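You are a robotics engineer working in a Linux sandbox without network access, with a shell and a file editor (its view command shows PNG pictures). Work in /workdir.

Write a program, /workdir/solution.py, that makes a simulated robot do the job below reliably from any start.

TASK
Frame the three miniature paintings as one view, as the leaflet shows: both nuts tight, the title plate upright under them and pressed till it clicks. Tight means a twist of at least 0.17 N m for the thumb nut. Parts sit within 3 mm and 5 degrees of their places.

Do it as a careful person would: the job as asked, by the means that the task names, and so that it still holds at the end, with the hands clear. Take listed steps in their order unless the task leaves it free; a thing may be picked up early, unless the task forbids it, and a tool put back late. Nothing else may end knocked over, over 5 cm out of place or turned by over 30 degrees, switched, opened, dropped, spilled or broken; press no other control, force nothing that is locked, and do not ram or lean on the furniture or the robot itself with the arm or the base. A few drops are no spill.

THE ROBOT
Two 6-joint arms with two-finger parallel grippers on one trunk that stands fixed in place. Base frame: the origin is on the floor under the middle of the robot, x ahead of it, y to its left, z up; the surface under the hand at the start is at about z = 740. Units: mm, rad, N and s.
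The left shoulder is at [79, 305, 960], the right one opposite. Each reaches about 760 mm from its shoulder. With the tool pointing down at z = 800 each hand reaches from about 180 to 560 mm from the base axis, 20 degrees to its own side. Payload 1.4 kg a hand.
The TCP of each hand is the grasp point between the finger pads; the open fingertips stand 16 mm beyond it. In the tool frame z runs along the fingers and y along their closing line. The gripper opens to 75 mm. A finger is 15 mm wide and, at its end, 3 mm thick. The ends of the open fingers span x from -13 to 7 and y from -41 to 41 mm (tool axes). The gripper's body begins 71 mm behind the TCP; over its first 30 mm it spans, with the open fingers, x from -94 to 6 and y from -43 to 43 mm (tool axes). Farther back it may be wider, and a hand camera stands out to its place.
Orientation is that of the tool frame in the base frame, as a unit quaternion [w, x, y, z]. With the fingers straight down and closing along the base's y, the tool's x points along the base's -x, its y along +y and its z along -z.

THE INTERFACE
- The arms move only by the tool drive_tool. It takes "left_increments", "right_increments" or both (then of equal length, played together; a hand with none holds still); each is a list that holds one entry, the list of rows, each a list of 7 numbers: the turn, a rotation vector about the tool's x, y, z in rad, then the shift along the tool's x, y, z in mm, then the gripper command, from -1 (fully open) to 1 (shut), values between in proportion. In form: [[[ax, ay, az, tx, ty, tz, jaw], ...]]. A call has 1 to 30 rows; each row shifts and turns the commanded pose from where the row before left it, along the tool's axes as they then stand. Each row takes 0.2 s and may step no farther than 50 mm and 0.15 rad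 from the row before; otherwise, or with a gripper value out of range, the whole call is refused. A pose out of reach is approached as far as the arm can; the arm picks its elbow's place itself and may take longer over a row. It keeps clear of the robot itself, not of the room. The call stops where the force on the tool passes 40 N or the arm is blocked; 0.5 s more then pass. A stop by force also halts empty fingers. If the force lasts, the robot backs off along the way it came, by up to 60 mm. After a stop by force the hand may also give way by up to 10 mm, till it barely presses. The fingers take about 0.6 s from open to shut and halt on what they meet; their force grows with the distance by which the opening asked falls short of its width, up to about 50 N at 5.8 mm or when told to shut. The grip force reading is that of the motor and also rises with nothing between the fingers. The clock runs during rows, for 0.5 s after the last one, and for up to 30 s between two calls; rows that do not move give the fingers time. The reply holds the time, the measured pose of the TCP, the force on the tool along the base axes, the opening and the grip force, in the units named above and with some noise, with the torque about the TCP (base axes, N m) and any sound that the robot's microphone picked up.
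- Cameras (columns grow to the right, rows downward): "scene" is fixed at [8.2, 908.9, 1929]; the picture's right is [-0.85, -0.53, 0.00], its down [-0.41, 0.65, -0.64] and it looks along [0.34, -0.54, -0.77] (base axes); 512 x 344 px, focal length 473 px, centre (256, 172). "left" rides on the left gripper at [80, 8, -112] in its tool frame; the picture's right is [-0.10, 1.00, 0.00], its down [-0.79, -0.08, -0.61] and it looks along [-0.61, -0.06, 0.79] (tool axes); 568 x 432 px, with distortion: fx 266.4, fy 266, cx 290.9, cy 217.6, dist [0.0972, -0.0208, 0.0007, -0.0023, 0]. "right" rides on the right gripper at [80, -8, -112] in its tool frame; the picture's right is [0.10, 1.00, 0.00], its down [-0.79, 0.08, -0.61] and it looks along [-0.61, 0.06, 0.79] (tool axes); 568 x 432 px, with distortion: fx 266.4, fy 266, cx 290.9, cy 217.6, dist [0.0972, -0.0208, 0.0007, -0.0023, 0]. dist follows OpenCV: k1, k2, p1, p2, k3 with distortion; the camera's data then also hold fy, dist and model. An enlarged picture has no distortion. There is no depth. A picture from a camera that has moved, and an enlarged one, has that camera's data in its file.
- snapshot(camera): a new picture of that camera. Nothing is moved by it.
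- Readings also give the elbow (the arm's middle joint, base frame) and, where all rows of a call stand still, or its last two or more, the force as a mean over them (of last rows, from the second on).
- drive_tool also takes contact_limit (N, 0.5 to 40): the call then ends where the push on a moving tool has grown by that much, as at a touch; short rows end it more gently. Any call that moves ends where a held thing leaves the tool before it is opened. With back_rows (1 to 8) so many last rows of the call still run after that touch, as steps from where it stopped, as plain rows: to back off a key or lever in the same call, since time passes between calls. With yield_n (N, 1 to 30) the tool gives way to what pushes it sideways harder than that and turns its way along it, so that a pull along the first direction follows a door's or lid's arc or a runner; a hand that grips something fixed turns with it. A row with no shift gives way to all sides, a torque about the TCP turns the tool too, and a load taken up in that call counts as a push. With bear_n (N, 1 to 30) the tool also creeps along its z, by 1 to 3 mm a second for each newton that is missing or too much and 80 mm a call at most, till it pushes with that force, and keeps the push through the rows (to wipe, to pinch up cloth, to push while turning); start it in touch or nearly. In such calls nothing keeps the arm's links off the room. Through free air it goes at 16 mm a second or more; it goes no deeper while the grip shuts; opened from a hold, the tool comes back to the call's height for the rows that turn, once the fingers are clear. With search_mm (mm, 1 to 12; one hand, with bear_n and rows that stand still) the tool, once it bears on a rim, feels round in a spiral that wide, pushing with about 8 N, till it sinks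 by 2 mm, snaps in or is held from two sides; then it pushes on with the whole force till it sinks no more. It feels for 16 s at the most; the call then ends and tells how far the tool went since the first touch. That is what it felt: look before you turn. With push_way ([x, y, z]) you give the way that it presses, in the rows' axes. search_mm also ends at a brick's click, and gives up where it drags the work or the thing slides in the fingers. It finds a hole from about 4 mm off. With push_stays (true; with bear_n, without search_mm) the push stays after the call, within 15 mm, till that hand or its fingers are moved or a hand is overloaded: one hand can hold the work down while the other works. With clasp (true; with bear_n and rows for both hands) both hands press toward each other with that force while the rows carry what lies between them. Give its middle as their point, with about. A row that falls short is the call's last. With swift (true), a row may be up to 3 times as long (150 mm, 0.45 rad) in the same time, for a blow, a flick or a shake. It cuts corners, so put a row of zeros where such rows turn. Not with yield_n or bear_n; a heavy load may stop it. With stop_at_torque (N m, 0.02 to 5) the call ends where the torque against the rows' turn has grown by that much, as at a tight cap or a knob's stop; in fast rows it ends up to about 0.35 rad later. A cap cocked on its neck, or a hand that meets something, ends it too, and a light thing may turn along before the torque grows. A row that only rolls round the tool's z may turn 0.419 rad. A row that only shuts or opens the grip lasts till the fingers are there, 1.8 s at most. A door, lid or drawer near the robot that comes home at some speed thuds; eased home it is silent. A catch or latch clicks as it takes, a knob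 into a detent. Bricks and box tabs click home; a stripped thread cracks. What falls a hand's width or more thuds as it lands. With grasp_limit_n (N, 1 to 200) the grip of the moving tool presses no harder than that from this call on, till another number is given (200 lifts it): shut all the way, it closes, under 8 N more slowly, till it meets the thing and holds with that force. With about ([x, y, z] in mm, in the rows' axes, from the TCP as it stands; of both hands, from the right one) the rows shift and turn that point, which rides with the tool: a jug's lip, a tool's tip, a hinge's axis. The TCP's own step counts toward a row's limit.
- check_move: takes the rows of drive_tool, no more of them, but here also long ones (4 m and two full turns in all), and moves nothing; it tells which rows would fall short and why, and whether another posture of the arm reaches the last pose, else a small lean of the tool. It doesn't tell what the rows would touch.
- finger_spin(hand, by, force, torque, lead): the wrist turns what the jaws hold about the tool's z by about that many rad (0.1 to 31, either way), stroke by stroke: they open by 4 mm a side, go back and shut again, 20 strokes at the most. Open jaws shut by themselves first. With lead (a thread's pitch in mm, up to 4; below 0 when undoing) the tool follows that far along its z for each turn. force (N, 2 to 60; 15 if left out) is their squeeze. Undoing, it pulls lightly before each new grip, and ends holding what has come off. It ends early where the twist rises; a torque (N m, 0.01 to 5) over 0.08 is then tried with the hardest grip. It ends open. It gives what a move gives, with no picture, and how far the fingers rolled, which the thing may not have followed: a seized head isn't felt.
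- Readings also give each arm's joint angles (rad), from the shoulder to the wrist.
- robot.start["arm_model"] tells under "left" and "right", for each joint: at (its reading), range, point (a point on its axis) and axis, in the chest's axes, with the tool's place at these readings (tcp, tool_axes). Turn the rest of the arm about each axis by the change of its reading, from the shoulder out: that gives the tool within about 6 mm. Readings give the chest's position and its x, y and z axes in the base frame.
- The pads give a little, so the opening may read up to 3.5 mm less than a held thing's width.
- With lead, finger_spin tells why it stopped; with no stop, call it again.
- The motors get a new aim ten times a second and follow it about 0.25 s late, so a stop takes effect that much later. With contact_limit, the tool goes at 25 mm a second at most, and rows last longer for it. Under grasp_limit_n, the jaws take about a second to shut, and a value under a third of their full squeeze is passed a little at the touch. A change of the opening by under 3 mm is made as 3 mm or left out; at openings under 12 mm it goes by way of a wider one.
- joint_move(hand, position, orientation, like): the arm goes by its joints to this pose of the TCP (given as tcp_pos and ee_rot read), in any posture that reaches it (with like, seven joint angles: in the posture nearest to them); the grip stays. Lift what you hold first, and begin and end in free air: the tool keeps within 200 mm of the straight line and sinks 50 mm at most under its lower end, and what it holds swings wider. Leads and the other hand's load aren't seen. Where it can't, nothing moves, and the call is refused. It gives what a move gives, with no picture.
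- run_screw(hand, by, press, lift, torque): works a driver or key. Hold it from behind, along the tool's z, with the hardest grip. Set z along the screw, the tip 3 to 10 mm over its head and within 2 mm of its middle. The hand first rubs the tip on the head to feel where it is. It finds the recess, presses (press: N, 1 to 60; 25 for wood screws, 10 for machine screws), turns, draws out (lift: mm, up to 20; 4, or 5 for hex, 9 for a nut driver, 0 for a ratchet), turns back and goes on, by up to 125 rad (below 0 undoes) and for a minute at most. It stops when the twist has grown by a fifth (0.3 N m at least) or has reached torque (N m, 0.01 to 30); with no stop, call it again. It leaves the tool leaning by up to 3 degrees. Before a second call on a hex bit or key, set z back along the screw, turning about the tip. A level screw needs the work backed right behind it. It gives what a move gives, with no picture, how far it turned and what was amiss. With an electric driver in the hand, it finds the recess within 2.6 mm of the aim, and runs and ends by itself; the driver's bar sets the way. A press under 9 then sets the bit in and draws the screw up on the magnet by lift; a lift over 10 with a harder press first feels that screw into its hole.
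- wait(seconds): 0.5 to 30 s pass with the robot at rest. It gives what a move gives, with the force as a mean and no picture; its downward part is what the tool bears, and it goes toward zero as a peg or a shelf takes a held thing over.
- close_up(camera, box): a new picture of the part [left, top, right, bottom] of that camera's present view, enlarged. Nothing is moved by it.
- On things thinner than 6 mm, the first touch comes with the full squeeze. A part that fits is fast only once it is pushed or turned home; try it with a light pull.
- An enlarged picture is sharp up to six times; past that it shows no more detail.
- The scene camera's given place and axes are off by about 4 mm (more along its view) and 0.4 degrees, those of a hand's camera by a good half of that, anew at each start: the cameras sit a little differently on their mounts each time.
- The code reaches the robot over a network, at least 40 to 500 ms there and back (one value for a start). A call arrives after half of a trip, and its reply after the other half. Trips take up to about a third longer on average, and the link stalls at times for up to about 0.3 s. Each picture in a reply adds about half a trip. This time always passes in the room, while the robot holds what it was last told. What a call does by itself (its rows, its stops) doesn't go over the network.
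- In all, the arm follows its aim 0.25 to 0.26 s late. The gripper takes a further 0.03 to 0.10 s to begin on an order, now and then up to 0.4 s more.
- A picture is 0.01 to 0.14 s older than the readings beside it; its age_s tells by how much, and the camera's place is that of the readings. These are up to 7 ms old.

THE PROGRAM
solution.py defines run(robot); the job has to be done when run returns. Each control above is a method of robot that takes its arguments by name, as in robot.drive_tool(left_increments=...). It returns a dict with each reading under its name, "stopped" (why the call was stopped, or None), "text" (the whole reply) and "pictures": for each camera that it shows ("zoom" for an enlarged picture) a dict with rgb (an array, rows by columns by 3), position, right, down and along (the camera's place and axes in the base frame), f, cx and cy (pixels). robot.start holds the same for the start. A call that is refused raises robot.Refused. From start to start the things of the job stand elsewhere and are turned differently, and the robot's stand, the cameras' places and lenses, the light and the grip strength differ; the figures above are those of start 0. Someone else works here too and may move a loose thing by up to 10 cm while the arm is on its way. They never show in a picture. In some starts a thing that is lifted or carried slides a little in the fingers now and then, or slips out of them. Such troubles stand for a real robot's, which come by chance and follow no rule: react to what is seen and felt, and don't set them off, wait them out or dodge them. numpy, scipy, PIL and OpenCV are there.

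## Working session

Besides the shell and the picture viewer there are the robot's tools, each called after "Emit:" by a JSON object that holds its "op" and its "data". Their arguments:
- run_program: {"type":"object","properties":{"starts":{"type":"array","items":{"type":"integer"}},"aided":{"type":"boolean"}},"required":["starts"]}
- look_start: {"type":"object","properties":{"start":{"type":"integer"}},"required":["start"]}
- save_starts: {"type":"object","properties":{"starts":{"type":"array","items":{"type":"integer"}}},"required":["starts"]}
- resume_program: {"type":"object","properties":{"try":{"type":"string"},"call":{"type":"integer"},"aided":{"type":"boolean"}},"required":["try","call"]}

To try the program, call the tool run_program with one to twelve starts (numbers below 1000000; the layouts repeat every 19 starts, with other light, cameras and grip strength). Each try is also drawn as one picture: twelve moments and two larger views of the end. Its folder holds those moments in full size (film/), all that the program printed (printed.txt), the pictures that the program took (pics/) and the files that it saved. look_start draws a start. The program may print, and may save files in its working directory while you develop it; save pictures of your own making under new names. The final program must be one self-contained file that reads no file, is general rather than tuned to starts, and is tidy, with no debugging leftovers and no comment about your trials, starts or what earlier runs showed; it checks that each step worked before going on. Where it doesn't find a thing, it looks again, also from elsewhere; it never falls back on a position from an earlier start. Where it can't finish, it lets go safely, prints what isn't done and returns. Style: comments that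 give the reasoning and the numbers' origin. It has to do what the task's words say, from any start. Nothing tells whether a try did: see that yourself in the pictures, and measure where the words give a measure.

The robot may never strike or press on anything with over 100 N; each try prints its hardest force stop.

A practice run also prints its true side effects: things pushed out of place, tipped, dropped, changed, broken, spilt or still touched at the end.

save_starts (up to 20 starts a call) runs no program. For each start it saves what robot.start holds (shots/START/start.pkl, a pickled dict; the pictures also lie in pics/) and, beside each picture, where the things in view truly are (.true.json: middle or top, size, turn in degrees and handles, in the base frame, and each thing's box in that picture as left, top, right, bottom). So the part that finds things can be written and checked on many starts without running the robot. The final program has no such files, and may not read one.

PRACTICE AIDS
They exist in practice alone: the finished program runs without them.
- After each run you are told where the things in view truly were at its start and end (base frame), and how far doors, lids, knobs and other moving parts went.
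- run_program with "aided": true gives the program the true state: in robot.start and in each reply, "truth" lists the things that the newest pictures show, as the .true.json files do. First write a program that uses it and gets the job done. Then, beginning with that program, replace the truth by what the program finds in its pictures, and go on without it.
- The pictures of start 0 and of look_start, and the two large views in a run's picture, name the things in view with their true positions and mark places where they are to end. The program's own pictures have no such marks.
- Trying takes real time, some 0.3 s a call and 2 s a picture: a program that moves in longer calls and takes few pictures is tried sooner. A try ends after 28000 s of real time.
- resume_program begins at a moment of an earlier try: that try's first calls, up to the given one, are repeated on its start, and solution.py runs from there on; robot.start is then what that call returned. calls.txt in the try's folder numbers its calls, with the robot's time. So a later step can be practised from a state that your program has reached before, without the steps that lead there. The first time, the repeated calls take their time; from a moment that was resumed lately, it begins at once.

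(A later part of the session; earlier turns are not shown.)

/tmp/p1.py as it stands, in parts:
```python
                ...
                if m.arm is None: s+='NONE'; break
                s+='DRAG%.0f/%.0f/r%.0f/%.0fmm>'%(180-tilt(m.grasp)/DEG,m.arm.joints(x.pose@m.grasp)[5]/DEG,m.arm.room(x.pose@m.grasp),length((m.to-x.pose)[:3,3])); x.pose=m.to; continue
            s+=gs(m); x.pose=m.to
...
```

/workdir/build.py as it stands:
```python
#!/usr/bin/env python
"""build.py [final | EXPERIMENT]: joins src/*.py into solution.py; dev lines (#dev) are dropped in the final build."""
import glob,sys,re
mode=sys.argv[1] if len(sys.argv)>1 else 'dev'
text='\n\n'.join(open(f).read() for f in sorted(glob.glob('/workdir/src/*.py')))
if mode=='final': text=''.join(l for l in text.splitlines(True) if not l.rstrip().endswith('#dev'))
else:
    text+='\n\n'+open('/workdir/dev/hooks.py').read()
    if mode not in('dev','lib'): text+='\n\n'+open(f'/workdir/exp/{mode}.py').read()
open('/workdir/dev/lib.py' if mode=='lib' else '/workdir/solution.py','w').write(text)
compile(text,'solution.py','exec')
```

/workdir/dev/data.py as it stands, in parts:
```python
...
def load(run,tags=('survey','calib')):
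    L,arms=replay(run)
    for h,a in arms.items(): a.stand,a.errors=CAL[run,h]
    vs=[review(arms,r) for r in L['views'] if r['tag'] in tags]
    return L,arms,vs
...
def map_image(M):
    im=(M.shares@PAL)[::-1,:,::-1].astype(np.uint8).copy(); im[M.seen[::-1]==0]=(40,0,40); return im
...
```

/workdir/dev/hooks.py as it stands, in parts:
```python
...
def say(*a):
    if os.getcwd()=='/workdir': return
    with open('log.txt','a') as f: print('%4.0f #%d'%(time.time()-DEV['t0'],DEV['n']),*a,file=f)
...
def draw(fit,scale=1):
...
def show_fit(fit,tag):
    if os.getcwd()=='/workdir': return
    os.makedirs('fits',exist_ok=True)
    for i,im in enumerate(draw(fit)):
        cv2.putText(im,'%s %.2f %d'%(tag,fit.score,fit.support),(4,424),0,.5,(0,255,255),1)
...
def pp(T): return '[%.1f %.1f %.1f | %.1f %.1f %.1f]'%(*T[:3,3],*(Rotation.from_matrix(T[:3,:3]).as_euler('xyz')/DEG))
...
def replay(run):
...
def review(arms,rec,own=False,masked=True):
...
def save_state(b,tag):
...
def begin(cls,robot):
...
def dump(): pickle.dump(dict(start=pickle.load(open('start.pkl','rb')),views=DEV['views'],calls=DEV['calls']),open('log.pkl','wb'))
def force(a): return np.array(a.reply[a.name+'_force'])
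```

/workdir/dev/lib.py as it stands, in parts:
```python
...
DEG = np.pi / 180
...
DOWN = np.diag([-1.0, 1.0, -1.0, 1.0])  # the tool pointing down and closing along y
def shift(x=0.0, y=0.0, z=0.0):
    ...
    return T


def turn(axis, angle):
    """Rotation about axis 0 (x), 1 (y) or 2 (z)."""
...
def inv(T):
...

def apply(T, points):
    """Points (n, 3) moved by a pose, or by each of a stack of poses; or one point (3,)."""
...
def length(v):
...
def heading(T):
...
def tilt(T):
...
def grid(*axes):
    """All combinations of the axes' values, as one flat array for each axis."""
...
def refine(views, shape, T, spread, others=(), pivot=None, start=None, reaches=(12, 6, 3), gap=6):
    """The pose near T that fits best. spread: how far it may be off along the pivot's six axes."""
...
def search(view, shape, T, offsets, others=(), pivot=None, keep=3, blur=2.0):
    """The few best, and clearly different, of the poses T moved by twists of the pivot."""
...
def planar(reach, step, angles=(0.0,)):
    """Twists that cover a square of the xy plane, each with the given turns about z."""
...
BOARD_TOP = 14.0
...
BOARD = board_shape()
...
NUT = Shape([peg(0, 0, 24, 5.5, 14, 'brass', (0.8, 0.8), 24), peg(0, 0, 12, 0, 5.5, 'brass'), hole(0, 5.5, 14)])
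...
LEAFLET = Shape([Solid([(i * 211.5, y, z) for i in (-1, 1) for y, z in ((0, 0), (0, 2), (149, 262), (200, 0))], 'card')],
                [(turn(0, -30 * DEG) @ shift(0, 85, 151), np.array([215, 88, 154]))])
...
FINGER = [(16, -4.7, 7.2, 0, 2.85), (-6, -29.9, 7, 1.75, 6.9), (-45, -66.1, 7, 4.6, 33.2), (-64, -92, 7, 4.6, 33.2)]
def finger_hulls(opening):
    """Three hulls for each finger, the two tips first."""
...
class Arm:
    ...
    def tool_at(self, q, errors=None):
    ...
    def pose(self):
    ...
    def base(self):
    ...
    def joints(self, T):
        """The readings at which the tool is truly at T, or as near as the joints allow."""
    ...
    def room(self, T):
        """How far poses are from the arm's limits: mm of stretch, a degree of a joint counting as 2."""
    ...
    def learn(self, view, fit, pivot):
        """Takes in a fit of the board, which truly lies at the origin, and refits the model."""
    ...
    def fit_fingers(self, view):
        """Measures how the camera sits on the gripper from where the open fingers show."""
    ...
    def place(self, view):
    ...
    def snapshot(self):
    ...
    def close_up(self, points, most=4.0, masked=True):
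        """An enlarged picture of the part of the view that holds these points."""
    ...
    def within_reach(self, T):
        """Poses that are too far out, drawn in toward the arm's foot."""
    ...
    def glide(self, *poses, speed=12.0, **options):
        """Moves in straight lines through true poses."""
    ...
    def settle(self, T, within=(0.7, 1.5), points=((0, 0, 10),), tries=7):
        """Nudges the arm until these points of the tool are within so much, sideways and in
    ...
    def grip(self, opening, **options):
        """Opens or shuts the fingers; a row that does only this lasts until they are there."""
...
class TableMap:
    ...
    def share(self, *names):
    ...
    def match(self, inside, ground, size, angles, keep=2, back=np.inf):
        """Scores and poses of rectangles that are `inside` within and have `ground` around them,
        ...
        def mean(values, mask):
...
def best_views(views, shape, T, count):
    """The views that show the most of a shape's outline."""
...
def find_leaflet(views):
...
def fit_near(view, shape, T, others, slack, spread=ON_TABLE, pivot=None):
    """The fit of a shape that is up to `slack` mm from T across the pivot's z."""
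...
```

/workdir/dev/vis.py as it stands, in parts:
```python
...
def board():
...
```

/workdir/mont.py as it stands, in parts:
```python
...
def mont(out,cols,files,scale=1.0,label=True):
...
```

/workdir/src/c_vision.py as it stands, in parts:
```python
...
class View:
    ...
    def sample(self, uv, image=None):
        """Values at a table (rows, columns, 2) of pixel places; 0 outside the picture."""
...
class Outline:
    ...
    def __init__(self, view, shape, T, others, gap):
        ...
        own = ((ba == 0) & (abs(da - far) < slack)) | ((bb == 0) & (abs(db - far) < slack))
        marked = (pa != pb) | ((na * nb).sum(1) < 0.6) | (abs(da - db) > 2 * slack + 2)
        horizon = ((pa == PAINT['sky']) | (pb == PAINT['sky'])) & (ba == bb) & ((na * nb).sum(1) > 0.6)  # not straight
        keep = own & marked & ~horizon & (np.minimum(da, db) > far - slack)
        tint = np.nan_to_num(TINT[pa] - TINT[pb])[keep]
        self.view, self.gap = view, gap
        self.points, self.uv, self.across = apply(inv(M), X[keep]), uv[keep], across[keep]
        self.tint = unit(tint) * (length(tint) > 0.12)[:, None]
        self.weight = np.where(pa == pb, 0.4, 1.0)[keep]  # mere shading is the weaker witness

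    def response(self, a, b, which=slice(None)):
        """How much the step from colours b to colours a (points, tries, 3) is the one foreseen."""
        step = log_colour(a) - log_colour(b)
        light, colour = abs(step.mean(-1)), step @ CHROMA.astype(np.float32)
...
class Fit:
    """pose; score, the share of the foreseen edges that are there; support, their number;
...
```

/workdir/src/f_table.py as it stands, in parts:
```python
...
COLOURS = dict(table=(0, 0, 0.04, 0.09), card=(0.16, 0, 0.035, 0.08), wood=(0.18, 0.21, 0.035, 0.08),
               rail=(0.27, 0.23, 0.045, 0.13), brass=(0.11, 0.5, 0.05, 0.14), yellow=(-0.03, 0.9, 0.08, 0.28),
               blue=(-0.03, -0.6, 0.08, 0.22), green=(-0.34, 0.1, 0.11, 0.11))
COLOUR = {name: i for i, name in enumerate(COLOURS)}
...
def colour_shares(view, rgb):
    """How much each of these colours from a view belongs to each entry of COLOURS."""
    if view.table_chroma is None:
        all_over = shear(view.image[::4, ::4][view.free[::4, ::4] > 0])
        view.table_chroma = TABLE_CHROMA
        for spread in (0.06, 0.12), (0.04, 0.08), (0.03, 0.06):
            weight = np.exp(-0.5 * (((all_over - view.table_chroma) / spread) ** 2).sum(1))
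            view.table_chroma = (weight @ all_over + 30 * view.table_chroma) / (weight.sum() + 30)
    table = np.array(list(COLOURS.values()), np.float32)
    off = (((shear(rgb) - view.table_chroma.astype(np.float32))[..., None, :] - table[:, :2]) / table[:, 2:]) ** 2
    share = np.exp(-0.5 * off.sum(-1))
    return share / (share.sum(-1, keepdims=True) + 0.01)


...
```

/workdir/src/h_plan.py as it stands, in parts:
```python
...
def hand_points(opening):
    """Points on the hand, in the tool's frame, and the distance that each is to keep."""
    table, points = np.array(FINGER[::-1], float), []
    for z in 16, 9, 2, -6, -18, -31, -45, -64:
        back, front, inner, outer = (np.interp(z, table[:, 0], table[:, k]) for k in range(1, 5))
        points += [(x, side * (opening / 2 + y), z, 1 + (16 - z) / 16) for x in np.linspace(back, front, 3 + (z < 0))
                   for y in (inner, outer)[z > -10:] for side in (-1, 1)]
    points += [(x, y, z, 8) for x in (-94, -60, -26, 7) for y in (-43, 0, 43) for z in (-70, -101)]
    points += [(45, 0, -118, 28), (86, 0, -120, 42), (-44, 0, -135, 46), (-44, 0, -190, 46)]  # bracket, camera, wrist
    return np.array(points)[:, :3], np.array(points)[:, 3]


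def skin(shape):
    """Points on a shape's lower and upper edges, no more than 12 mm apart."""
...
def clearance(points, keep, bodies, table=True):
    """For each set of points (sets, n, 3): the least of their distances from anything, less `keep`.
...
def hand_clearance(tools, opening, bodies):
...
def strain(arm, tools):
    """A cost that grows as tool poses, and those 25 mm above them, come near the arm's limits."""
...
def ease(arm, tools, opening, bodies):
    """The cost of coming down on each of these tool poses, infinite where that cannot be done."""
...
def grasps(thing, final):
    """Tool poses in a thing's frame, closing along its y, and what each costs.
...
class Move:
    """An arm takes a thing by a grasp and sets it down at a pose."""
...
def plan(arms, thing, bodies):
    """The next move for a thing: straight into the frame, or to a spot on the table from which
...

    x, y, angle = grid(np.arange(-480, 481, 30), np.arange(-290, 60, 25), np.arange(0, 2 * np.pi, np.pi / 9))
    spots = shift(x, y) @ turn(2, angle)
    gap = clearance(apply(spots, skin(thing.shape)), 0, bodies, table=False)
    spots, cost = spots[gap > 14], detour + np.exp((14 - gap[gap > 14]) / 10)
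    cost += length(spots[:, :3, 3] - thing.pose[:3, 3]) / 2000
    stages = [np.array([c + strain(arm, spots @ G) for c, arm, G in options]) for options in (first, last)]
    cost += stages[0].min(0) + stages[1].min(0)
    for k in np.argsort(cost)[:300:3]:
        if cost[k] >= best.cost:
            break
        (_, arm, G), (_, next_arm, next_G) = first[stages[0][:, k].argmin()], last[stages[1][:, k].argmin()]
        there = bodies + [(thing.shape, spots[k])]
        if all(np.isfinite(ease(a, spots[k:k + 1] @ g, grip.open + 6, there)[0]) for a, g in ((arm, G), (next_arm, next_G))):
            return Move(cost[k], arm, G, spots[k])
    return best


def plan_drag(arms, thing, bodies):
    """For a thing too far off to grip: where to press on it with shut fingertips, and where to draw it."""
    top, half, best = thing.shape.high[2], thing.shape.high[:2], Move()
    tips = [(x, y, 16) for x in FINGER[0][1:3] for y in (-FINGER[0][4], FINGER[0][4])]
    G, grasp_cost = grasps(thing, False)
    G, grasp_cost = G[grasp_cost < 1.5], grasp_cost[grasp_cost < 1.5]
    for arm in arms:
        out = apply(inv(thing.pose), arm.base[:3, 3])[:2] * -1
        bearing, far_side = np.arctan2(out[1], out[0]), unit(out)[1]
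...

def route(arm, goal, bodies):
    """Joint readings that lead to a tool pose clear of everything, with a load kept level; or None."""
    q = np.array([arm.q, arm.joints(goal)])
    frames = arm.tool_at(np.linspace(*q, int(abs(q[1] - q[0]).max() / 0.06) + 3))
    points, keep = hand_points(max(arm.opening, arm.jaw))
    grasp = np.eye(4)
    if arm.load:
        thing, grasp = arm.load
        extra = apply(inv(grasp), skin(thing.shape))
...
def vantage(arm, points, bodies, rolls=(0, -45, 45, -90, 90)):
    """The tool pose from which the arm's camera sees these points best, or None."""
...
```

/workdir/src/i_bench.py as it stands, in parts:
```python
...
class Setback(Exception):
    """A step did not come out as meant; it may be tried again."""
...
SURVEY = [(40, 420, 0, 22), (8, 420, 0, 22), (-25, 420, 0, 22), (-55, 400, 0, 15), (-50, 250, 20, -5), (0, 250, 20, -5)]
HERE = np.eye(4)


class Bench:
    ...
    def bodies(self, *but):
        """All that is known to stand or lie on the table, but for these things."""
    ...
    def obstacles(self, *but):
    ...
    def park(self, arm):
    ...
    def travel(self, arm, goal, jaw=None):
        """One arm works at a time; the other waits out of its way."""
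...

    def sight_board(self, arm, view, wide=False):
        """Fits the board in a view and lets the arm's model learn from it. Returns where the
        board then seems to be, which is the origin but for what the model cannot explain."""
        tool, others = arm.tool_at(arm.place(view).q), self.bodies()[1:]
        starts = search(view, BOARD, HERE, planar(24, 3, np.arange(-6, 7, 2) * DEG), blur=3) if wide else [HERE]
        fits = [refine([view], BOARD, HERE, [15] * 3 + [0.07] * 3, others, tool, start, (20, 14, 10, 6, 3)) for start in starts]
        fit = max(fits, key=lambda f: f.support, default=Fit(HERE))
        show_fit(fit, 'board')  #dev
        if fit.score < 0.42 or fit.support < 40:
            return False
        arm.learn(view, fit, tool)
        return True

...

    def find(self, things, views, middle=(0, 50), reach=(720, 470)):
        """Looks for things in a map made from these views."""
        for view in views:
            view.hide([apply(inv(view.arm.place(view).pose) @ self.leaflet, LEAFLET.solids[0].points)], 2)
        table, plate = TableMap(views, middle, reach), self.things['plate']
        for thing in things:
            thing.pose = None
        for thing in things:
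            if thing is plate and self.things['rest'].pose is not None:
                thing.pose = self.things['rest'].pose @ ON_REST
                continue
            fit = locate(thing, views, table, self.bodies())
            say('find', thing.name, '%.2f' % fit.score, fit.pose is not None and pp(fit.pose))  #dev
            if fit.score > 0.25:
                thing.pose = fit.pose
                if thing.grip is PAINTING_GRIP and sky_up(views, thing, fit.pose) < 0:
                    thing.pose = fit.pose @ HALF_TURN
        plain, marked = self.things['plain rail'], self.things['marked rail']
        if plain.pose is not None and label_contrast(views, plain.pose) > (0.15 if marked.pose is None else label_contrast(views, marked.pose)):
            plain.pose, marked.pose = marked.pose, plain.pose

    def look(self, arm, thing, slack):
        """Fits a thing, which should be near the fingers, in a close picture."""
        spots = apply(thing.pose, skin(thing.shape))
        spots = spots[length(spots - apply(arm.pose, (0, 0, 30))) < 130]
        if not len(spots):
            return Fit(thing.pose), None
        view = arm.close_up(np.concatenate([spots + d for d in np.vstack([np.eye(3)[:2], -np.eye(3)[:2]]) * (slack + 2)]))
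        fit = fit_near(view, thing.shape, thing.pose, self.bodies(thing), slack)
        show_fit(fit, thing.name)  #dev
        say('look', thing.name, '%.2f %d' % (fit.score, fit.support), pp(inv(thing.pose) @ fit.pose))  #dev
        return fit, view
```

```bash
cd /workdir && ls runs/013_start2/pics runs/013_start4/fits | tr '\n' ' '; ./mont.py v/m.png 3 0.9 runs/013_start2/fits/045* runs/013_start2/pics/{054,058,073}_right.png runs/013_start1/pics/053_left.png runs/013_start5/pics/051_left.png runs/013_start4/fits/0{15,23}_board* runs/013_start4/pics/009_left.png
```

```text
runs/013_start2/pics: 000_left.json 000_left.png 000_right.json 000_right.png 000_scene.json 000_scene.png 004_left.json 004_left.png 006_left.json 006_left.png 009_left.json 009_left.png 011_left.json 011_left.png 013_left.json 013_left.png 016_left.json 016_left.png 017_zoom.json 017_zoom.png 021_right.json 021_right.png 023_right.json 023_right.png 026_right.json 026_right.png 028_right.json 028_right.png 030_right.json 030_right.png 033_right.json 033_right.png 034_zoom.json 034_zoom.png 038_right.json 038_right.png 040_right.json 040_right.png 043_right.json 043_right.png 048_left.json 048_left.png 050_left.json 050_left.png 053_left.json 053_left.png 057_zoom.json 057_zoom.png 068_right.json 068_right.png 073_right.json 073_right.png 077_zoom.json 077_zoom.png 079_zoom.json 079_zoom.png 091_right.json 091_right.png 096_right.json 096_right.png 099_zoom.json 099_zoom.png  runs/013_start4/fits: 014_fingers.jpg 015_board.jpg 023_board.jpg [ WARN:0@0.012] global loadsave.cpp:275 findDecoder imread_('runs/013_start2/pics/054_right.png'): can't open/read file: check file path/integrity
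[ WARN:0@0.012] global loadsave.cpp:275 findDecoder imread_('runs/013_start2/pics/058_right.png'): can't open/read file: check file path/integrity
Traceback (most recent call last):
  File "/workdir/./mont.py", line 19, in <module>
    mont(a[0],int(a[1]),fs,sc)
    ~~~~^^^^^^^^^^^^^^^^^^^^^^
  File "/workdir/./mont.py", line 6, in mont
    if scale!=1: ims=[cv2.resize(i,None,fx=scale,fy=scale,interpolation=cv2.INTER_AREA if scale<1 else cv2.INTER_CUBIC) for i in ims]
                      ~~~~~~~~~~^^^^^^^^^^^^^^^^^^^^^^^^^^^^^^^^^^^^^^^^^^^^^^^^^^^^^^^^^^^^^^^^^^^^^^^^^^^^^^^^^^^^^^^
cv2.error: OpenCV(4.12.0) /io/opencv/modules/imgproc/src/resize.cpp:4208: error: (-215:Assertion failed) !ssize.empty() in function 'resize'
```

```bash
cd /workdir && ./mont.py v/m.png 3 0.9 runs/013_start2/fits/045* runs/013_start2/pics/{068,073,091}_right.png $(ls runs/013_start1/pics/*_left.png | tail -2 | head -1) $(ls runs/013_start5/pics/*_left.png | tail -2 | head -1) runs/013_start4/fits/0{15,23}_board* runs/013_start4/pics/009_left.png && echo ok
```

```text
ok
```

View /workdir/v/m.png

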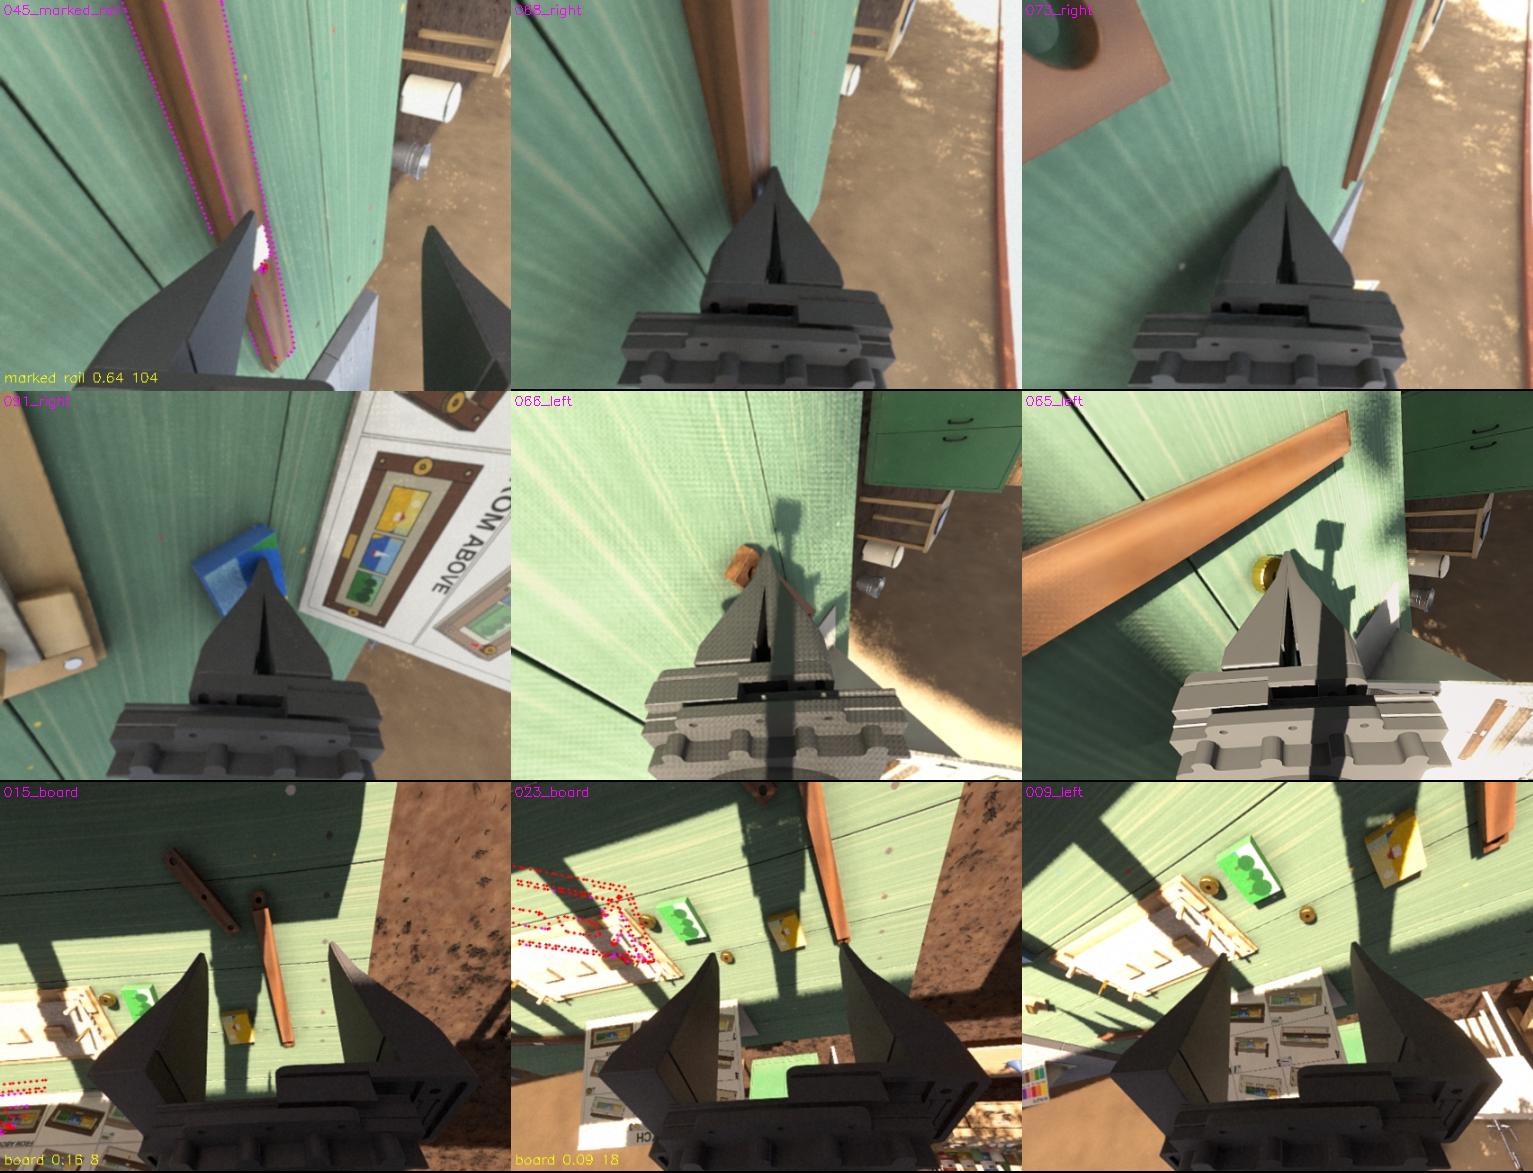

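```bash
cd /workdir && python - <<'E'
s=open('src/h_plan.py').read()
a=s.index('def plan_drag'); b=s.index('def route')
s=s[:a]+'''def hooks(thing, side, bearing):
    """Tool poses, in a thing's frame, with the shut fingertips just over its edge at this side
    (an angle) and the hand leaning toward `bearing`; and what each costs."""
    top = thing.shape.high[2]
    across = abs(np.sin(side)) > 0.5 or thing.shape is NUT
    half, spots = (thing.shape.high[1], thing.grip.spots) if across else (thing.shape.high[0], (0,))
    x, over, aside, lean, roll = grid(spots, (11, 8, 5), np.array([0, -20, 20]) * DEG, np.arange(20, 71, 5) * DEG,
                                      np.array([0, -40, 40, -60, 60, -75, 75, -90, 90, -105, 105]) * DEG)
    R = turn(2, bearing - side + aside) @ turn(1, -lean) @ turn(2, roll) @ DOWN
    edges = np.array([[(row[k], sign * row[4], row[0]) for k in (1, 2) for sign in (-1, 1)] for row in FINGER[:2]])
    points = apply(R, np.linspace(*edges, 15).reshape(-1, 3))
    points -= np.take_along_axis(points, points[..., 2:].argmin(1)[:, None], 1)  # from the lowest corner on
    resting = np.where(points[..., 0] + over[:, None] < 0, top - points[..., 2], 3).max(1)
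    R = shift(*-apply(R, edges[0].mean(0)).T) @ R
    corners = apply(R, edges[0])
    corner = np.take_along_axis(corners, corners[..., 2:].argmin(1)[:, None], 1)[:, 0]
    tools = turn(2, side) @ shift(half + over - corner[:, 0], x - corner[:, 1] / 2, resting - corner[:, 2]) @ R
    depth = top - resting
    cost = 6 / np.maximum(depth, 0.1) + (x / 60) ** 2 + (11 - over) / 6 + abs(aside)
    return tools[depth > 1], cost[depth > 1]


def plan_drag(arms, thing, bodies):
    """For a thing too far off to grip: how to hook it and where to draw it. The fingers' backs
    are no grippier than the table, so pressing on its top would not do."""
    best = Move()
    G, grasp_cost = grasps(thing, False)
    G, grasp_cost = G[grasp_cost < 1.5], grasp_cost[grasp_cost < 1.5]
    at_first = clearance(apply(thing.pose[None], skin(thing.shape)), 0, bodies, False)[0]
    for arm in arms:
        foot = apply(inv(thing.pose), arm.base[:3, 3])
        bearing = np.arctan2(-foot[1], -foot[0])
        sides = bearing + np.array([0, -0.6, 0.6]) if thing.shape is NUT else np.arange(4) * np.pi / 2
        for side in sides[np.cos(sides - bearing) > 0.3]:
            tools, cost = hooks(thing, side, bearing)
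            cost += ease(arm, thing.pose @ tools, 0, bodies + [(thing.shape, shift(z=-8) @ thing.pose)])
            if not np.isfinite(cost).any():
                continue
            off, far = grid(np.arange(-30, 31, 15) * DEG, np.arange(30, 170, 12))
            way = heading(thing.pose) + side + off
            ends = shift(-far * np.cos(way), -far * np.sin(way)) @ thing.pose
            gap = np.minimum.accumulate(clearance(apply(ends, skin(thing.shape)), 0, bodies, False).reshape(5, -1), 1).ravel()
            then = np.array([min((grasp_cost + strain(a, end @ G)).min() for a in arms) for end in ends])
            then = np.minimum(then, length(ends[:, :2, 3] - arm.base[:2, 3]) / 40) + far / 100 + 2 * abs(off) + 2 * np.exp(-gap / 8)
            then[gap < min(at_first - 1, 5)] = np.inf
            for total, i, k in sorted((cost[i] + then[k], i, k) for i in np.argsort(cost)[:12] for k in np.argsort(then)[:12]):
                if total >= best.cost:
                    break
                sweep = shift(*(np.linspace(0.2, 1, 5)[:, None] * (ends[k] - thing.pose)[:3, 3]).T) @ thing.pose @ tools[i]
                if np.isfinite(ease(arm, sweep, 0, bodies)).all():
                    best = Move(total, arm, tools[i], ends[k])
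    return best


'''+s[b:]
s=s.replace('''    points += [(45, 0, -118, 28), (86, 0, -120, 42), (-44, 0, -135, 46), (-44, 0, -190, 46)]  # bracket, camera, wrist
''','''    points += [(x, y, z, 12) for x, z in ((64, -124), (97, -99), (111, -117), (78, -143)) for y in (-29, 0, 29)]  # the camera
    points += [(40, 0, -125, 26), (-44, 0, -135, 46), (-44, 0, -190, 46)]  # its bracket and the wrist
''')
open('src/h_plan.py','w').write(s)
s=open('/tmp/p1.py').read()
s=s.replace("'DRAG%.0f/%.0f/r%.0f/%.0fmm>'%(","'DRAG(%.1f z%.0f)%.0f/%.0f/r%.0f/%.0fmm>'%(m.cost,apply(m.grasp,[(7,3,16),(7,-3,16),(-4.7,3,16),(-4.7,-3,16)])[:,2].min(),")
open('/tmp/p1.py','w').write(s)
E
./build.py lib; ./py /tmp/p1.py; cat > /tmp/p2.py <<'E'
from data import *
F=pickle.load(open('dev/found.pkl','rb'))['011_start28']
for k,v in F.items():
    if v is not None: print(k,pp(v))
E
./py /tmp/p2.py
```

```text
0 pr:DRAG(4.1 z12)45/75/r38/102mm>l5.6(-31,14) 10s
1 lr:DRAG(5.0 z15)60/-77/r20/162mm>l1.4(-35,0) 8s
2 bp:DRAG(4.4 z9)50/67/r43/114mm>r1.7(30,0) mr:DRAG(6.4 z16)65/-90/r18/162mm>r3.2(-25,7) 7s
3 mr:DRAG(4.5 z16)60/-73/r30/138mm>r1.9(-35,0) lr:DRAG(4.6 z16)60/87/r26/162mm>l3.0(-15,-8) 9s
4 mr:DRAG(23.9 z18)70/96/r5/162mm>r4.3(16,-15) 8s
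5 ln:DRAG(2.9 z9)60/-76/r32/42mm>l2.4(-45,0) 8s
6 pr:DRAG(6.2 z13)50/-87/r50/78mm>l6.1(-31,-14)>r0.6(-20,0) 8s
7 pr:DRAG(4.0 z13)50/-87/r52/78mm>r4.4(-45,-6) 6s
8 mr:DRAG(4.1 z12)45/-73/r46/78mm>r3.1(20,-8) lr:DRAG(5.0 z15)60/88/r28/150mm>l2.9(-25,-7) 8s
9 mr:DRAG(4.1 z12)45/-72/r38/78mm>r3.5(25,-7) rn:DRAG(1.2 z6)45/56/r109/30mm>DRAG(1.2 z6)45/70/r89/30mm>DRAG(1.2 z6)50/58/r99/30mm>DRAG(1.2 z6)50/58/r120/30mm> 18s
12 mr:DRAG(7.3 z14)55/86/r21/126mm>r4.0(-5,-16) 10s
plain rail [-340.4 262.9 -0.7 | -0.0 0.0 123.1]
marked rail [361.8 149.8 -2.2 | -0.0 -0.1 177.4]
yellow painting [-424.2 -127.7 -0.2 | 0.1 0.0 48.4]
blue painting [411.4 -76.1 -1.1 | -0.0 0.0 100.9]
green painting [-466.6 59.1 0.4 | -0.1 -0.0 -23.2]
rest [253.2 -63.5 -0.8 | -0.1 -0.0 147.1]
left rail [14.7 -174.2 -1.5 | -0.0 -0.1 165.7]
right rail [282.7 33.9 -2.0 | -0.1 -0.2 168.6]
left nut [-253.4 -53.5 -2.6 | -0.0 -0.0 0.7]
right nut [-370.1 0.8 -1.0 | -0.0 0.0 -0.8]
leaflet [79.1 223.0 -0.0 | -0.0 0.0 6.1]
```

```bash
cd /workdir && cat > /tmp/c5.py <<'E'
from data import *
L,arms=replay('013_start4'); a=arms['left']; I=np.eye(4)
recs=[r for r in L['views'] if r['hand']=='left']; print([(r['n'],r['picture']['f']) for r in recs])
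a.fit_fingers(review(arms,[r for r in recs if r['picture']['f']>300][0],masked=False))
vs=[review(arms,r) for r in recs if r['picture']['f']<300]
M=TableMap(vs,(50,0),(550,300),8); g=M.match(M.share('card','wood'),M.share('table'),(342,170),np.arange(-24,25,4)*DEG,3)
a.stand=inv(g[0][1])@a.stand; ims=[]
for v in best_views([a.place(v) for v in vs],BOARD,I,6):
    tool=a.tool_at(v.q)
    for R in (24,45):
        c=search(v,BOARD,I,planar(R,3,np.arange(-6,7,2)*DEG),blur=3)
        f=max([refine([v],BOARD,I,[15]*3+[.07]*3,pivot=tool,start=x,reaches=(20,14,10,6,3)) for x in c],key=lambda f:f.support); print(v.number,R,'%.2f %d'%(f.score,f.support),pp(f.pose))
    ims+=draw(f)
ims[-1]=cv2.resize(map_image(M),(568,432))
mont('v/m.png',3,ims,1)
E
./py /tmp/c5.py
```

```text
[(0, 266.4), (3, 266.4), (5, 266.4), (7, 266.4), (9, 266.4), (11, 266.4), (13, 266.4), (14, 485.3), (17, 266.4), (19, 266.4), (21, 266.4), (23, 266.4)]
7 24 0.29 85 [-28.2 -32.6 20.2 | 3.7 -0.2 -3.4]
7 45 0.29 85 [-28.2 -32.6 20.2 | 3.7 -0.2 -3.4]
21 24 0.30 78 [-37.2 -25.2 11.8 | 3.2 0.6 -3.3]
21 45 0.30 78 [-37.2 -25.2 11.8 | 3.2 0.6 -3.3]
9 24 0.25 61 [-12.8 -42.7 29.4 | 2.7 -2.4 -3.5]
9 45 0.25 61 [-12.8 -42.7 29.4 | 2.7 -2.4 -3.5]
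17 24 0.28 54 [-3.7 -40.7 28.9 | 2.1 -2.1 -2.6]
17 45 0.28 54 [-3.7 -40.7 28.9 | 2.1 -2.1 -2.6]
19 24 0.28 53 [-21.1 -29.4 27.6 | 3.3 -0.7 -2.4]
19 45 0.28 53 [-21.1 -29.4 27.6 | 3.3 -0.7 -2.4]
0 24 0.27 47 [-27.8 -34.3 23.2 | 2.3 -0.1 -3.3]
0 45 0.27 47 [-27.8 -34.3 23.2 | 2.3 -0.1 -3.3]
```

View /workdir/v/m.png

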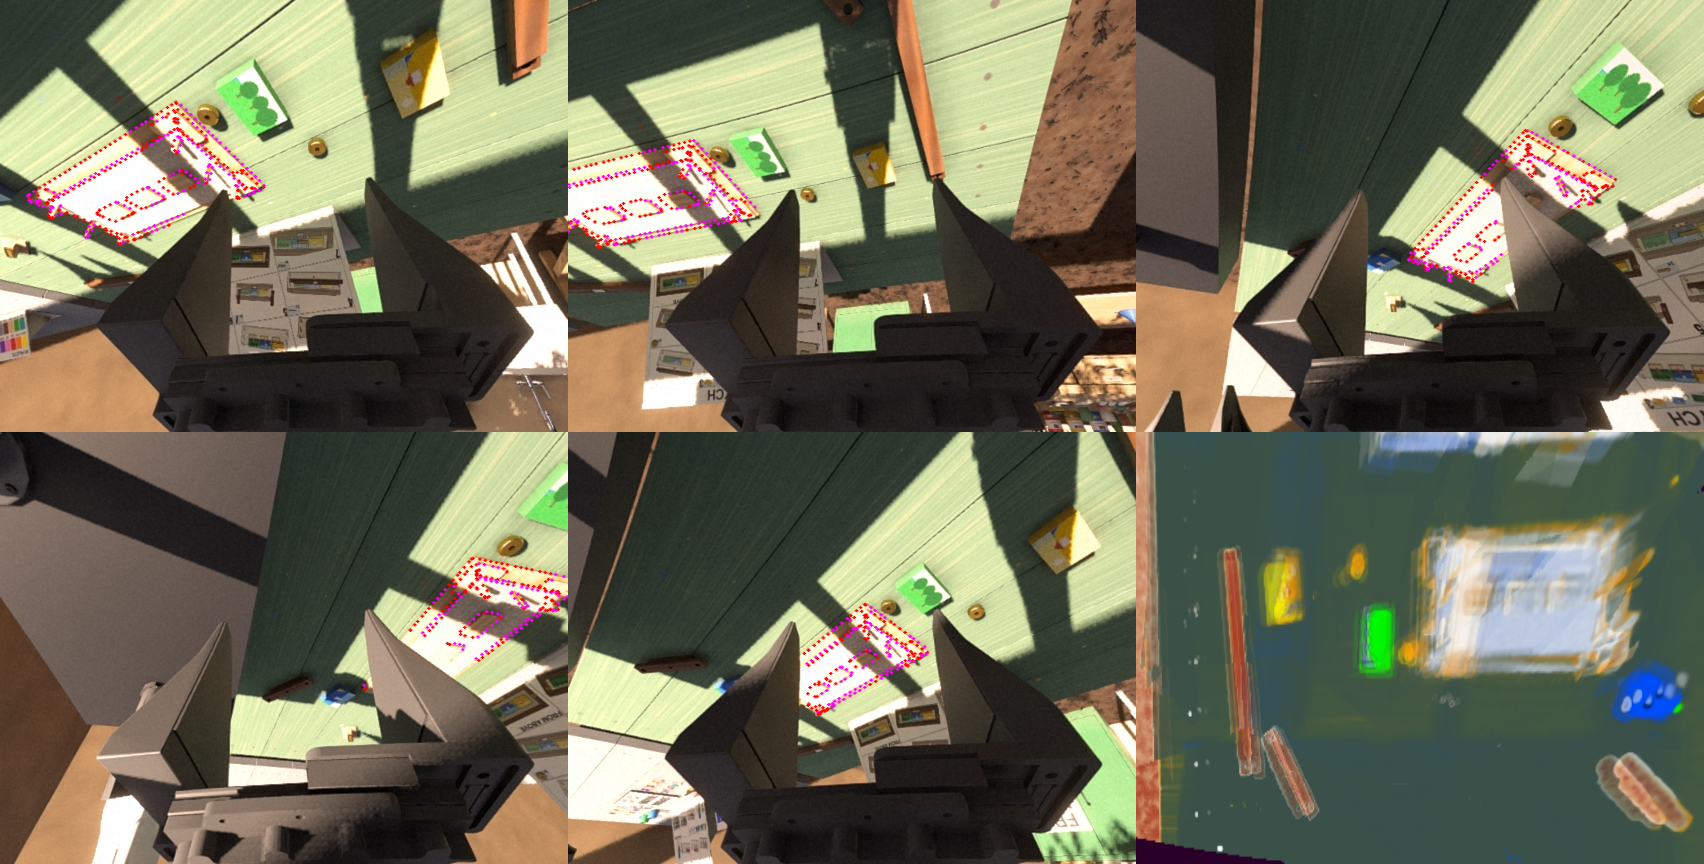

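```bash
cd /workdir && python - <<'E'
s=open('src/c_vision.py').read()
s=s.replace('''        self.weight = np.where(pa == pb, 0.4, 1.0)[keep]  # mere shading is the weaker witness
''','''        self.weight = np.where(pa == pb, 0.4, 1.0)[keep]  # mere shading is the weaker witness
        if keep.any():  # and glare on both sides of an edge is next to none
            sides = view.sample(self.uv[:, None] + self.across[:, None] * np.c_[[-2.5, 2.5]])
            self.weight[(np.median(sides, axis=-1) > 247).all(1)] *= 0.2
''')
open('src/c_vision.py','w').write(s)
s=open('src/f_table.py').read()
s=s.replace('''    share = np.exp(-0.5 * off.sum(-1))
''','''    share = np.exp(-0.5 * off.sum(-1))
    share[rgb.min(-1) > 245] = np.eye(len(COLOURS))[COLOUR['card']]  # glare has no colour cast
''')
open('src/f_table.py','w').write(s)

s=open('src/h_plan.py').read()
a=s.index("    for k in np.argsort(cost)[:300:3]:"); b=s.index("def hooks")
s=s[:a]+'''    order = np.argsort(cost)
    for some in np.array_split(order[cost[order] < best.cost][:3000], 10):
        for options, stage in zip((first, last), stages):
            G = np.array([G for _, _, G in options])[stage[:, some].argmin(0)]
            if len(some):
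                cost[some[hand_clearance(spots[some] @ G, grip.open + 6, bodies) < 0.3]] = np.inf
        if np.isfinite(cost[some]).any():
            k = some[cost[some].argmin()]
            return Move(cost[k], *first[stages[0][:, k].argmin()][1:], spots[k])
    return best


'''+s[b:]
open('src/h_plan.py','w').write(s)

s=open('src/i_bench.py').read()
a=s.index("    def sight_board"); b=s.index("    def find(self")
s=s[:a]+'''    def sight_board(self, arm, view, wide):
        """Fits the board in a view and lets the arm's model learn from it."""
        tool, others = arm.tool_at(arm.place(view).q), self.bodies()[1:]
        zoom = view.f / arm.lens.f
        starts = search(view, BOARD, HERE, planar(24, 3, np.arange(-6, 7, 2) * DEG), blur=3 * zoom) if wide else [HERE]
        reaches = np.geomspace(20 * zoom, 3, 5).round()
        fit = max((refine([view], BOARD, HERE, [15] * 3 + [0.07] * 3, others, tool, start, reaches) for start in starts),
                  key=lambda f: f.support, default=Fit(HERE))
        show_fit(fit, 'board')  #dev
        say('sight', '%.2f %d' % (fit.score, fit.support), pp(fit.pose))  #dev
        if fit.score > 0.35 and fit.support > 40:
            arm.learn(view, fit, tool)

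    def find_board(self, arm, views):
        """Sets the arm's frame by the board."""
        table, stand, errors = TableMap([arm.place(v) for v in views], (50, 0), (550, 300), 8), arm.stand, arm.errors.copy()
        for score, T in table.match(table.share('card', 'wood'), table.share('table'), (342, 170), np.arange(-24, 25, 4) * DEG, 3):
            arm.stand, arm.errors, arm.sightings = inv(T) @ stand, errors.copy(), []
            for view in best_views([arm.place(v) for v in views], BOARD, HERE, 5):
                self.sight_board(arm, view, len(arm.sightings) < 2)
            say('board %.2f' % score, len(arm.sightings), pp(arm.foot @ inv(arm.base)))  #dev
            if len(arm.sightings) >= 2 and np.sort(arm.misfit)[1] < 5:
                return True
        arm.stand, arm.errors, arm.sightings = stand, errors, []
        return False

    def board_views(self, arm):
        """Close views of the board. With the hand rolled far both ways, they tell the wrist's errors apart."""
        near_end = np.clip(arm.base[0, 3] / 2, -90, 90)
        points = np.stack(grid(near_end + np.arange(-90, 91, 30), np.arange(-80, 81, 40), [BOARD_TOP]), -1)
        for rolls in (-70, -90), (-20, 0, 20), (70, 90):
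            pose = vantage(arm, points, self.obstacles(), rolls)
            if pose is not None:
                self.travel(arm, arm.within_reach(shift(z=max((90 if arm.sightings else 120) - pose[2, 3], 0)) @ pose))
                yield arm.close_up(points, 1.5)

    def survey(self):
        """Finds the board with each hand's camera, then the leaflet, then the parts."""
        views = {}
        for arm in self.arms:
            views[arm] = self.sweep(arm, SURVEY)
            if not arm.fit_fingers(arm.close_up(apply(arm.pose, np.concatenate(finger_hulls(75)[::3])), masked=False)):
                arm.fit_fingers(arm.view(views[arm][1].picture, masked=False))
            self.park(arm)
        found = [arm for arm in self.arms if self.find_board(arm, views[arm])]
        for arm in self.arms:
            if not found:
                views[arm] += self.sweep(arm, SECOND_SURVEY)
                found = [arm] * self.find_board(arm, views[arm])
        if not found:
            raise Setback('the board was not found')
        for arm in self.arms:
            if arm not in found:
                arm.stand = found[0].base @ inv(found[0].foot) @ arm.foot
        self.leaflet = find_leaflet([arm.place(v) for arm in found for v in views[arm]])
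        if self.leaflet is None:
            raise Setback('the leaflet was not found')
        for arm in self.arms[::-1]:
            for view in self.board_views(arm):
                views[arm].append(view)
                if arm in found:
                    self.sight_board(arm, view, True)
            if arm not in found and not self.find_board(arm, views[arm]):
                raise Setback('the %s camera did not find the board' % arm.name)
            say('misfit', arm.misfit)  #dev
        views = [arm.place(v) for arm in self.arms for v in views[arm]]
        self.leaflet = refine(views, LEAFLET, self.leaflet, [6, 6, 0.3, 0.003, 0.003, 0.02], gap=12).pose
        self.find(self.things.values(), views)

'''+s[b:]
s=s.replace("HERE = np.eye(4)\n","SECOND_SURVEY = [(60, 400, 0, 15), (25, 340, 20, 25), (-10, 440, 0, 30), (-40, 440, 0, 30), (-70, 340, 20, 15), (-25, 280, 20, 5)]\nHERE = np.eye(4)\n")
s=s.replace("fit = fit_near(view, thing.shape, thing.pose, self.bodies(thing), slack)","fit = fit_near(view, thing.shape, thing.pose, self.bodies(thing), slack, [8, 8, 3, 0.01, 0.01, 0.15])")
open('src/i_bench.py','w').write(s)
E
cat > exp/drag.py <<'E'
def run(robot):
    b,resumed=begin(Bench,robot)
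    try:
        if not resumed: b.survey(); save_state(b,'survey')
        for t in b.things.values():
            if t.goal is None or t.pose is None or t.name=='plate': continue
            if 'nut' in t.name: t.alike=t.alike[::6]
            if plan(b.arms,t,b.obstacles(t)).arm: continue
            m=plan_drag(b.arms,t,b.obstacles(t)); a=m.arm
            say('DRAG',t.name,pp(t.pose),'cost',m.cost)
            if a is None: continue
            say(a.name,pp(m.to),'tilt %.0f'%(180-tilt(m.grasp)/DEG),a.joints(t.pose@m.grasp)/DEG,a.room(t.pose@m.grasp))
            d=m.to@inv(t.pose)
            b.travel(a,a.within_reach(shift(z=40)@t.pose@m.grasp),0)
            f,v=b.look(a,t,8)
            if f.score>.3: t.pose=f.pose
            P=t.pose@m.grasp
            a.glide(shift(z=14)@P); a.settle(shift(z=14)@P,(2,4),tries=3)
            for z in (0,-10,-20):
                a.glide(shift(z=z)@P,rest=2); say('press',z,(a.pose-P)[:3,3],force(a))
            a.snapshot()
            for k in (.25,.5,1):
                Q=shift(*(k*d[:3,3]))@P; a.glide(shift(z=-20)@Q,speed=8); say('drag',k,(a.pose-Q)[:3,3],force(a))
            a.snapshot()
            a.glide(shift(z=40)@Q); a.grip(75); t.pose=d@t.pose
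            f,v=b.look(a,t,20)
            if f.score>.3: t.pose=f.pose
        for a in b.arms: b.park(a)
    finally: dump()
E
./build.py lib; ./py /tmp/p1.py | grep "^9"; ./build.py drag
```

```text
9 mr:DRAG(4.1 z12)45/-72/r38/78mm>r3.5(25,-7) rn:DRAG(1.2 z6)45/56/r109/30mm>DRAG(1.2 z6)45/70/r89/30mm>DRAG(1.2 z6)50/58/r99/30mm>DRAG(1.2 z6)50/58/r120/30mm> 20s
```

Emit:
{"op": "run_program", "data": {"starts": [2,4,5,1], "aided": true}}

```text
start 2: the program ran to its end; ended at 145 s after 72 calls; force stops 0; side effects: none; picture: runs/014_start2/film.png
truly, at the start (base frame, mm): miniature painting middle [481.0, 230.0, 748.0], turned 11.0 degrees; miniature painting middle [700.0, -247.0, 748.0], turned 114.0 degrees; miniature painting middle [320.0, 52.0, 748.0], turned -130.0 degrees; marked long frame rail middle [762.0, -480.0, 750.0], turned -93.0 degrees; long frame rail middle [734.0, 266.0, 750.0], turned -42.0 degrees; short frame rail middle [560.0, 195.0, 750.0], turned -100.0 degrees; short frame rail middle [446.0, -357.0, 750.0], turned 2.0 degrees; thumb nut middle [583.0, 369.0, 747.0], turned -173.0 degrees; thumb nut middle [576.0, 322.0, 747.0], turned 32.0 degrees; title plate middle [355.0, -464.0, 755.0], turned -67.0 degrees; plate rest middle [355.0, -464.0, 748.0], turned -67.0 degrees; backing board middle [530.0, -100.0, 767.0], turned -90.0 degrees
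truly, at the end (base frame, mm): miniature painting middle [481.0, 230.0, 748.0], turned 11.0 degrees; miniature painting middle [676.0, -254.0, 748.0], turned 115.0 degrees; miniature painting middle [320.0, 52.0, 748.0], turned -130.0 degrees; marked long frame rail middle [614.0, -470.0, 750.0], turned -94.0 degrees; long frame rail middle [734.0, 266.0, 750.0], turned -42.0 degrees; short frame rail middle [560.0, 195.0, 750.0], turned -100.0 degrees; short frame rail middle [446.0, -357.0, 750.0], turned 2.0 degrees; thumb nut middle [583.0, 369.0, 747.0], turned -173.0 degrees; thumb nut middle [576.0, 322.0, 747.0], turned 32.0 degrees; title plate middle [355.0, -464.0, 755.0], turned -67.0 degrees; plate rest middle [355.0, -464.0, 748.0], turned -67.0 degrees

start 4: the program ran to its end; ended at 129 s after 58 calls; force stops 0; side effects: none; picture: runs/014_start4/film.png
truly, at the start (base frame, mm): miniature painting middle [557.0, 217.0, 748.0], turned -175.0 degrees; miniature painting middle [400.0, -404.0, 748.0], turned -108.0 degrees; miniature painting middle [486.0, 53.0, 748.0], turned -2.0 degrees; marked long frame rail middle [756.0, -561.0, 750.0], turned -106.0 degrees; long frame rail middle [461.0, 297.0, 750.0], turned -174.0 degrees; short frame rail middle [310.0, 208.0, 750.0], turned 33.0 degrees; short frame rail middle [275.0, -400.0, 750.0], turned 52.0 degrees; thumb nut middle [584.0, 86.0, 747.0], turned 3.0 degrees; thumb nut middle [472.0, -5.0, 747.0], turned -85.0 degrees; title plate middle [513.0, -594.0, 755.0], turned -63.0 degrees; plate rest middle [513.0, -594.0, 748.0], turned -63.0 degrees; backing board middle [530.0, -200.0, 767.0], turned -90.0 degrees
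truly, at the end (base frame, mm): miniature painting middle [557.0, 217.0, 748.0], turned -175.0 degrees; miniature painting middle [400.0, -404.0, 748.0], turned -108.0 degrees; miniature painting middle [486.0, 53.0, 748.0], turned -2.0 degrees; marked long frame rail middle [637.0, -527.0, 750.0], turned -86.0 degrees; long frame rail middle [461.0, 297.0, 750.0], turned -174.0 degrees; short frame rail middle [310.0, 208.0, 750.0], turned 33.0 degrees; short frame rail middle [275.0, -400.0, 750.0], turned 52.0 degrees; thumb nut middle [584.0, 86.0, 747.0], turned 3.0 degrees; thumb nut middle [472.0, -5.0, 747.0], turned -85.0 degrees; title plate middle [513.0, -594.0, 755.0], turned -63.0 degrees; plate rest middle [513.0, -594.0, 748.0], turned -63.0 degrees

start 5: the program ran to its end; ended at 122 s after 57 calls; force stops 0; side effects: none; picture: runs/014_start5/film.png
truly, at the start (base frame, mm): miniature painting middle [426.0, 232.0, 748.0], turned 179.0 degrees; miniature painting middle [400.0, -374.0, 748.0], turned -107.0 degrees; miniature painting middle [359.0, 361.0, 748.0], turned -173.0 degrees; marked long frame rail middle [765.0, -482.0, 750.0], turned -32.0 degrees; long frame rail middle [721.0, 393.0, 750.0], turned 176.0 degrees; short frame rail middle [521.0, 164.0, 750.0], turned -175.0 degrees; short frame rail middle [439.0, -289.0, 750.0], turned -10.0 degrees; thumb nut middle [750.0, 340.0, 747.0], turned 74.0 degrees; thumb nut middle [540.0, 329.0, 747.0], turned -103.0 degrees; title plate middle [507.0, -393.0, 755.0], turned -97.0 degrees; plate rest middle [507.0, -393.0, 748.0], turned -97.0 degrees; backing board middle [530.0, -100.0, 767.0], turned -90.0 degrees
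truly, at the end (base frame, mm): miniature painting middle [426.0, 232.0, 748.0], turned 179.0 degrees; miniature painting middle [400.0, -374.0, 748.0], turned -107.0 degrees; miniature painting middle [359.0, 361.0, 748.0], turned -173.0 degrees; marked long frame rail middle [765.0, -482.0, 750.0], turned -32.0 degrees; long frame rail middle [721.0, 393.0, 750.0], turned 176.0 degrees; short frame rail middle [521.0, 164.0, 750.0], turned -175.0 degrees; short frame rail middle [439.0, -289.0, 750.0], turned -10.0 degrees; thumb nut middle [704.0, 339.0, 747.0], turned 74.0 degrees; thumb nut middle [540.0, 329.0, 747.0], turned -103.0 degrees; title plate middle [507.0, -393.0, 755.0], turned -97.0 degrees; plate rest middle [507.0, -393.0, 748.0], turned -97.0 degrees

start 1: the program ran to its end; ended at 112 s after 58 calls; force stops 0; side effects: none; picture: runs/014_start1/film.png
truly, at the start (base frame, mm): miniature painting middle [496.0, 177.0, 748.0], turned 128.0 degrees; miniature painting middle [329.0, -387.0, 748.0], turned -122.0 degrees; miniature painting middle [286.0, 35.0, 748.0], turned 93.0 degrees; marked long frame rail middle [636.0, -600.0, 750.0], turned 165.0 degrees; long frame rail middle [581.0, 272.0, 750.0], turned 92.0 degrees; short frame rail middle [784.0, 187.0, 750.0], turned 116.0 degrees; short frame rail middle [702.0, -459.0, 750.0], turned -129.0 degrees; thumb nut middle [462.0, 382.0, 747.0], turned -116.0 degrees; thumb nut middle [563.0, 66.0, 747.0], turned -12.0 degrees; title plate middle [511.0, -467.0, 755.0], turned -85.0 degrees; backing board middle [480.0, -150.0, 767.0], turned -90.0 degrees; plate rest middle [511.0, -467.0, 748.0], turned -85.0 degrees; leaflet middle [786.0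, -147.0, 873.0], turned -93.0 degrees
truly, at the end (base frame, mm): miniature painting middle [329.0, -387.0, 748.0], turned -122.0 degrees; miniature painting middle [286.0, 35.0, 748.0], turned 93.0 degrees; marked long frame rail middle [636.0, -600.0, 750.0], turned 165.0 degrees; long frame rail middle [554.0, 268.0, 750.0], turned 95.0 degrees; short frame rail middle [719.0, 191.0, 750.0], turned 163.0 degrees; short frame rail middle [702.0, -459.0, 750.0], turned -129.0 degrees; title plate middle [511.0, -467.0, 755.0], turned -85.0 degrees; plate rest middle [511.0, -467.0, 748.0], turned -85.0 degrees
```

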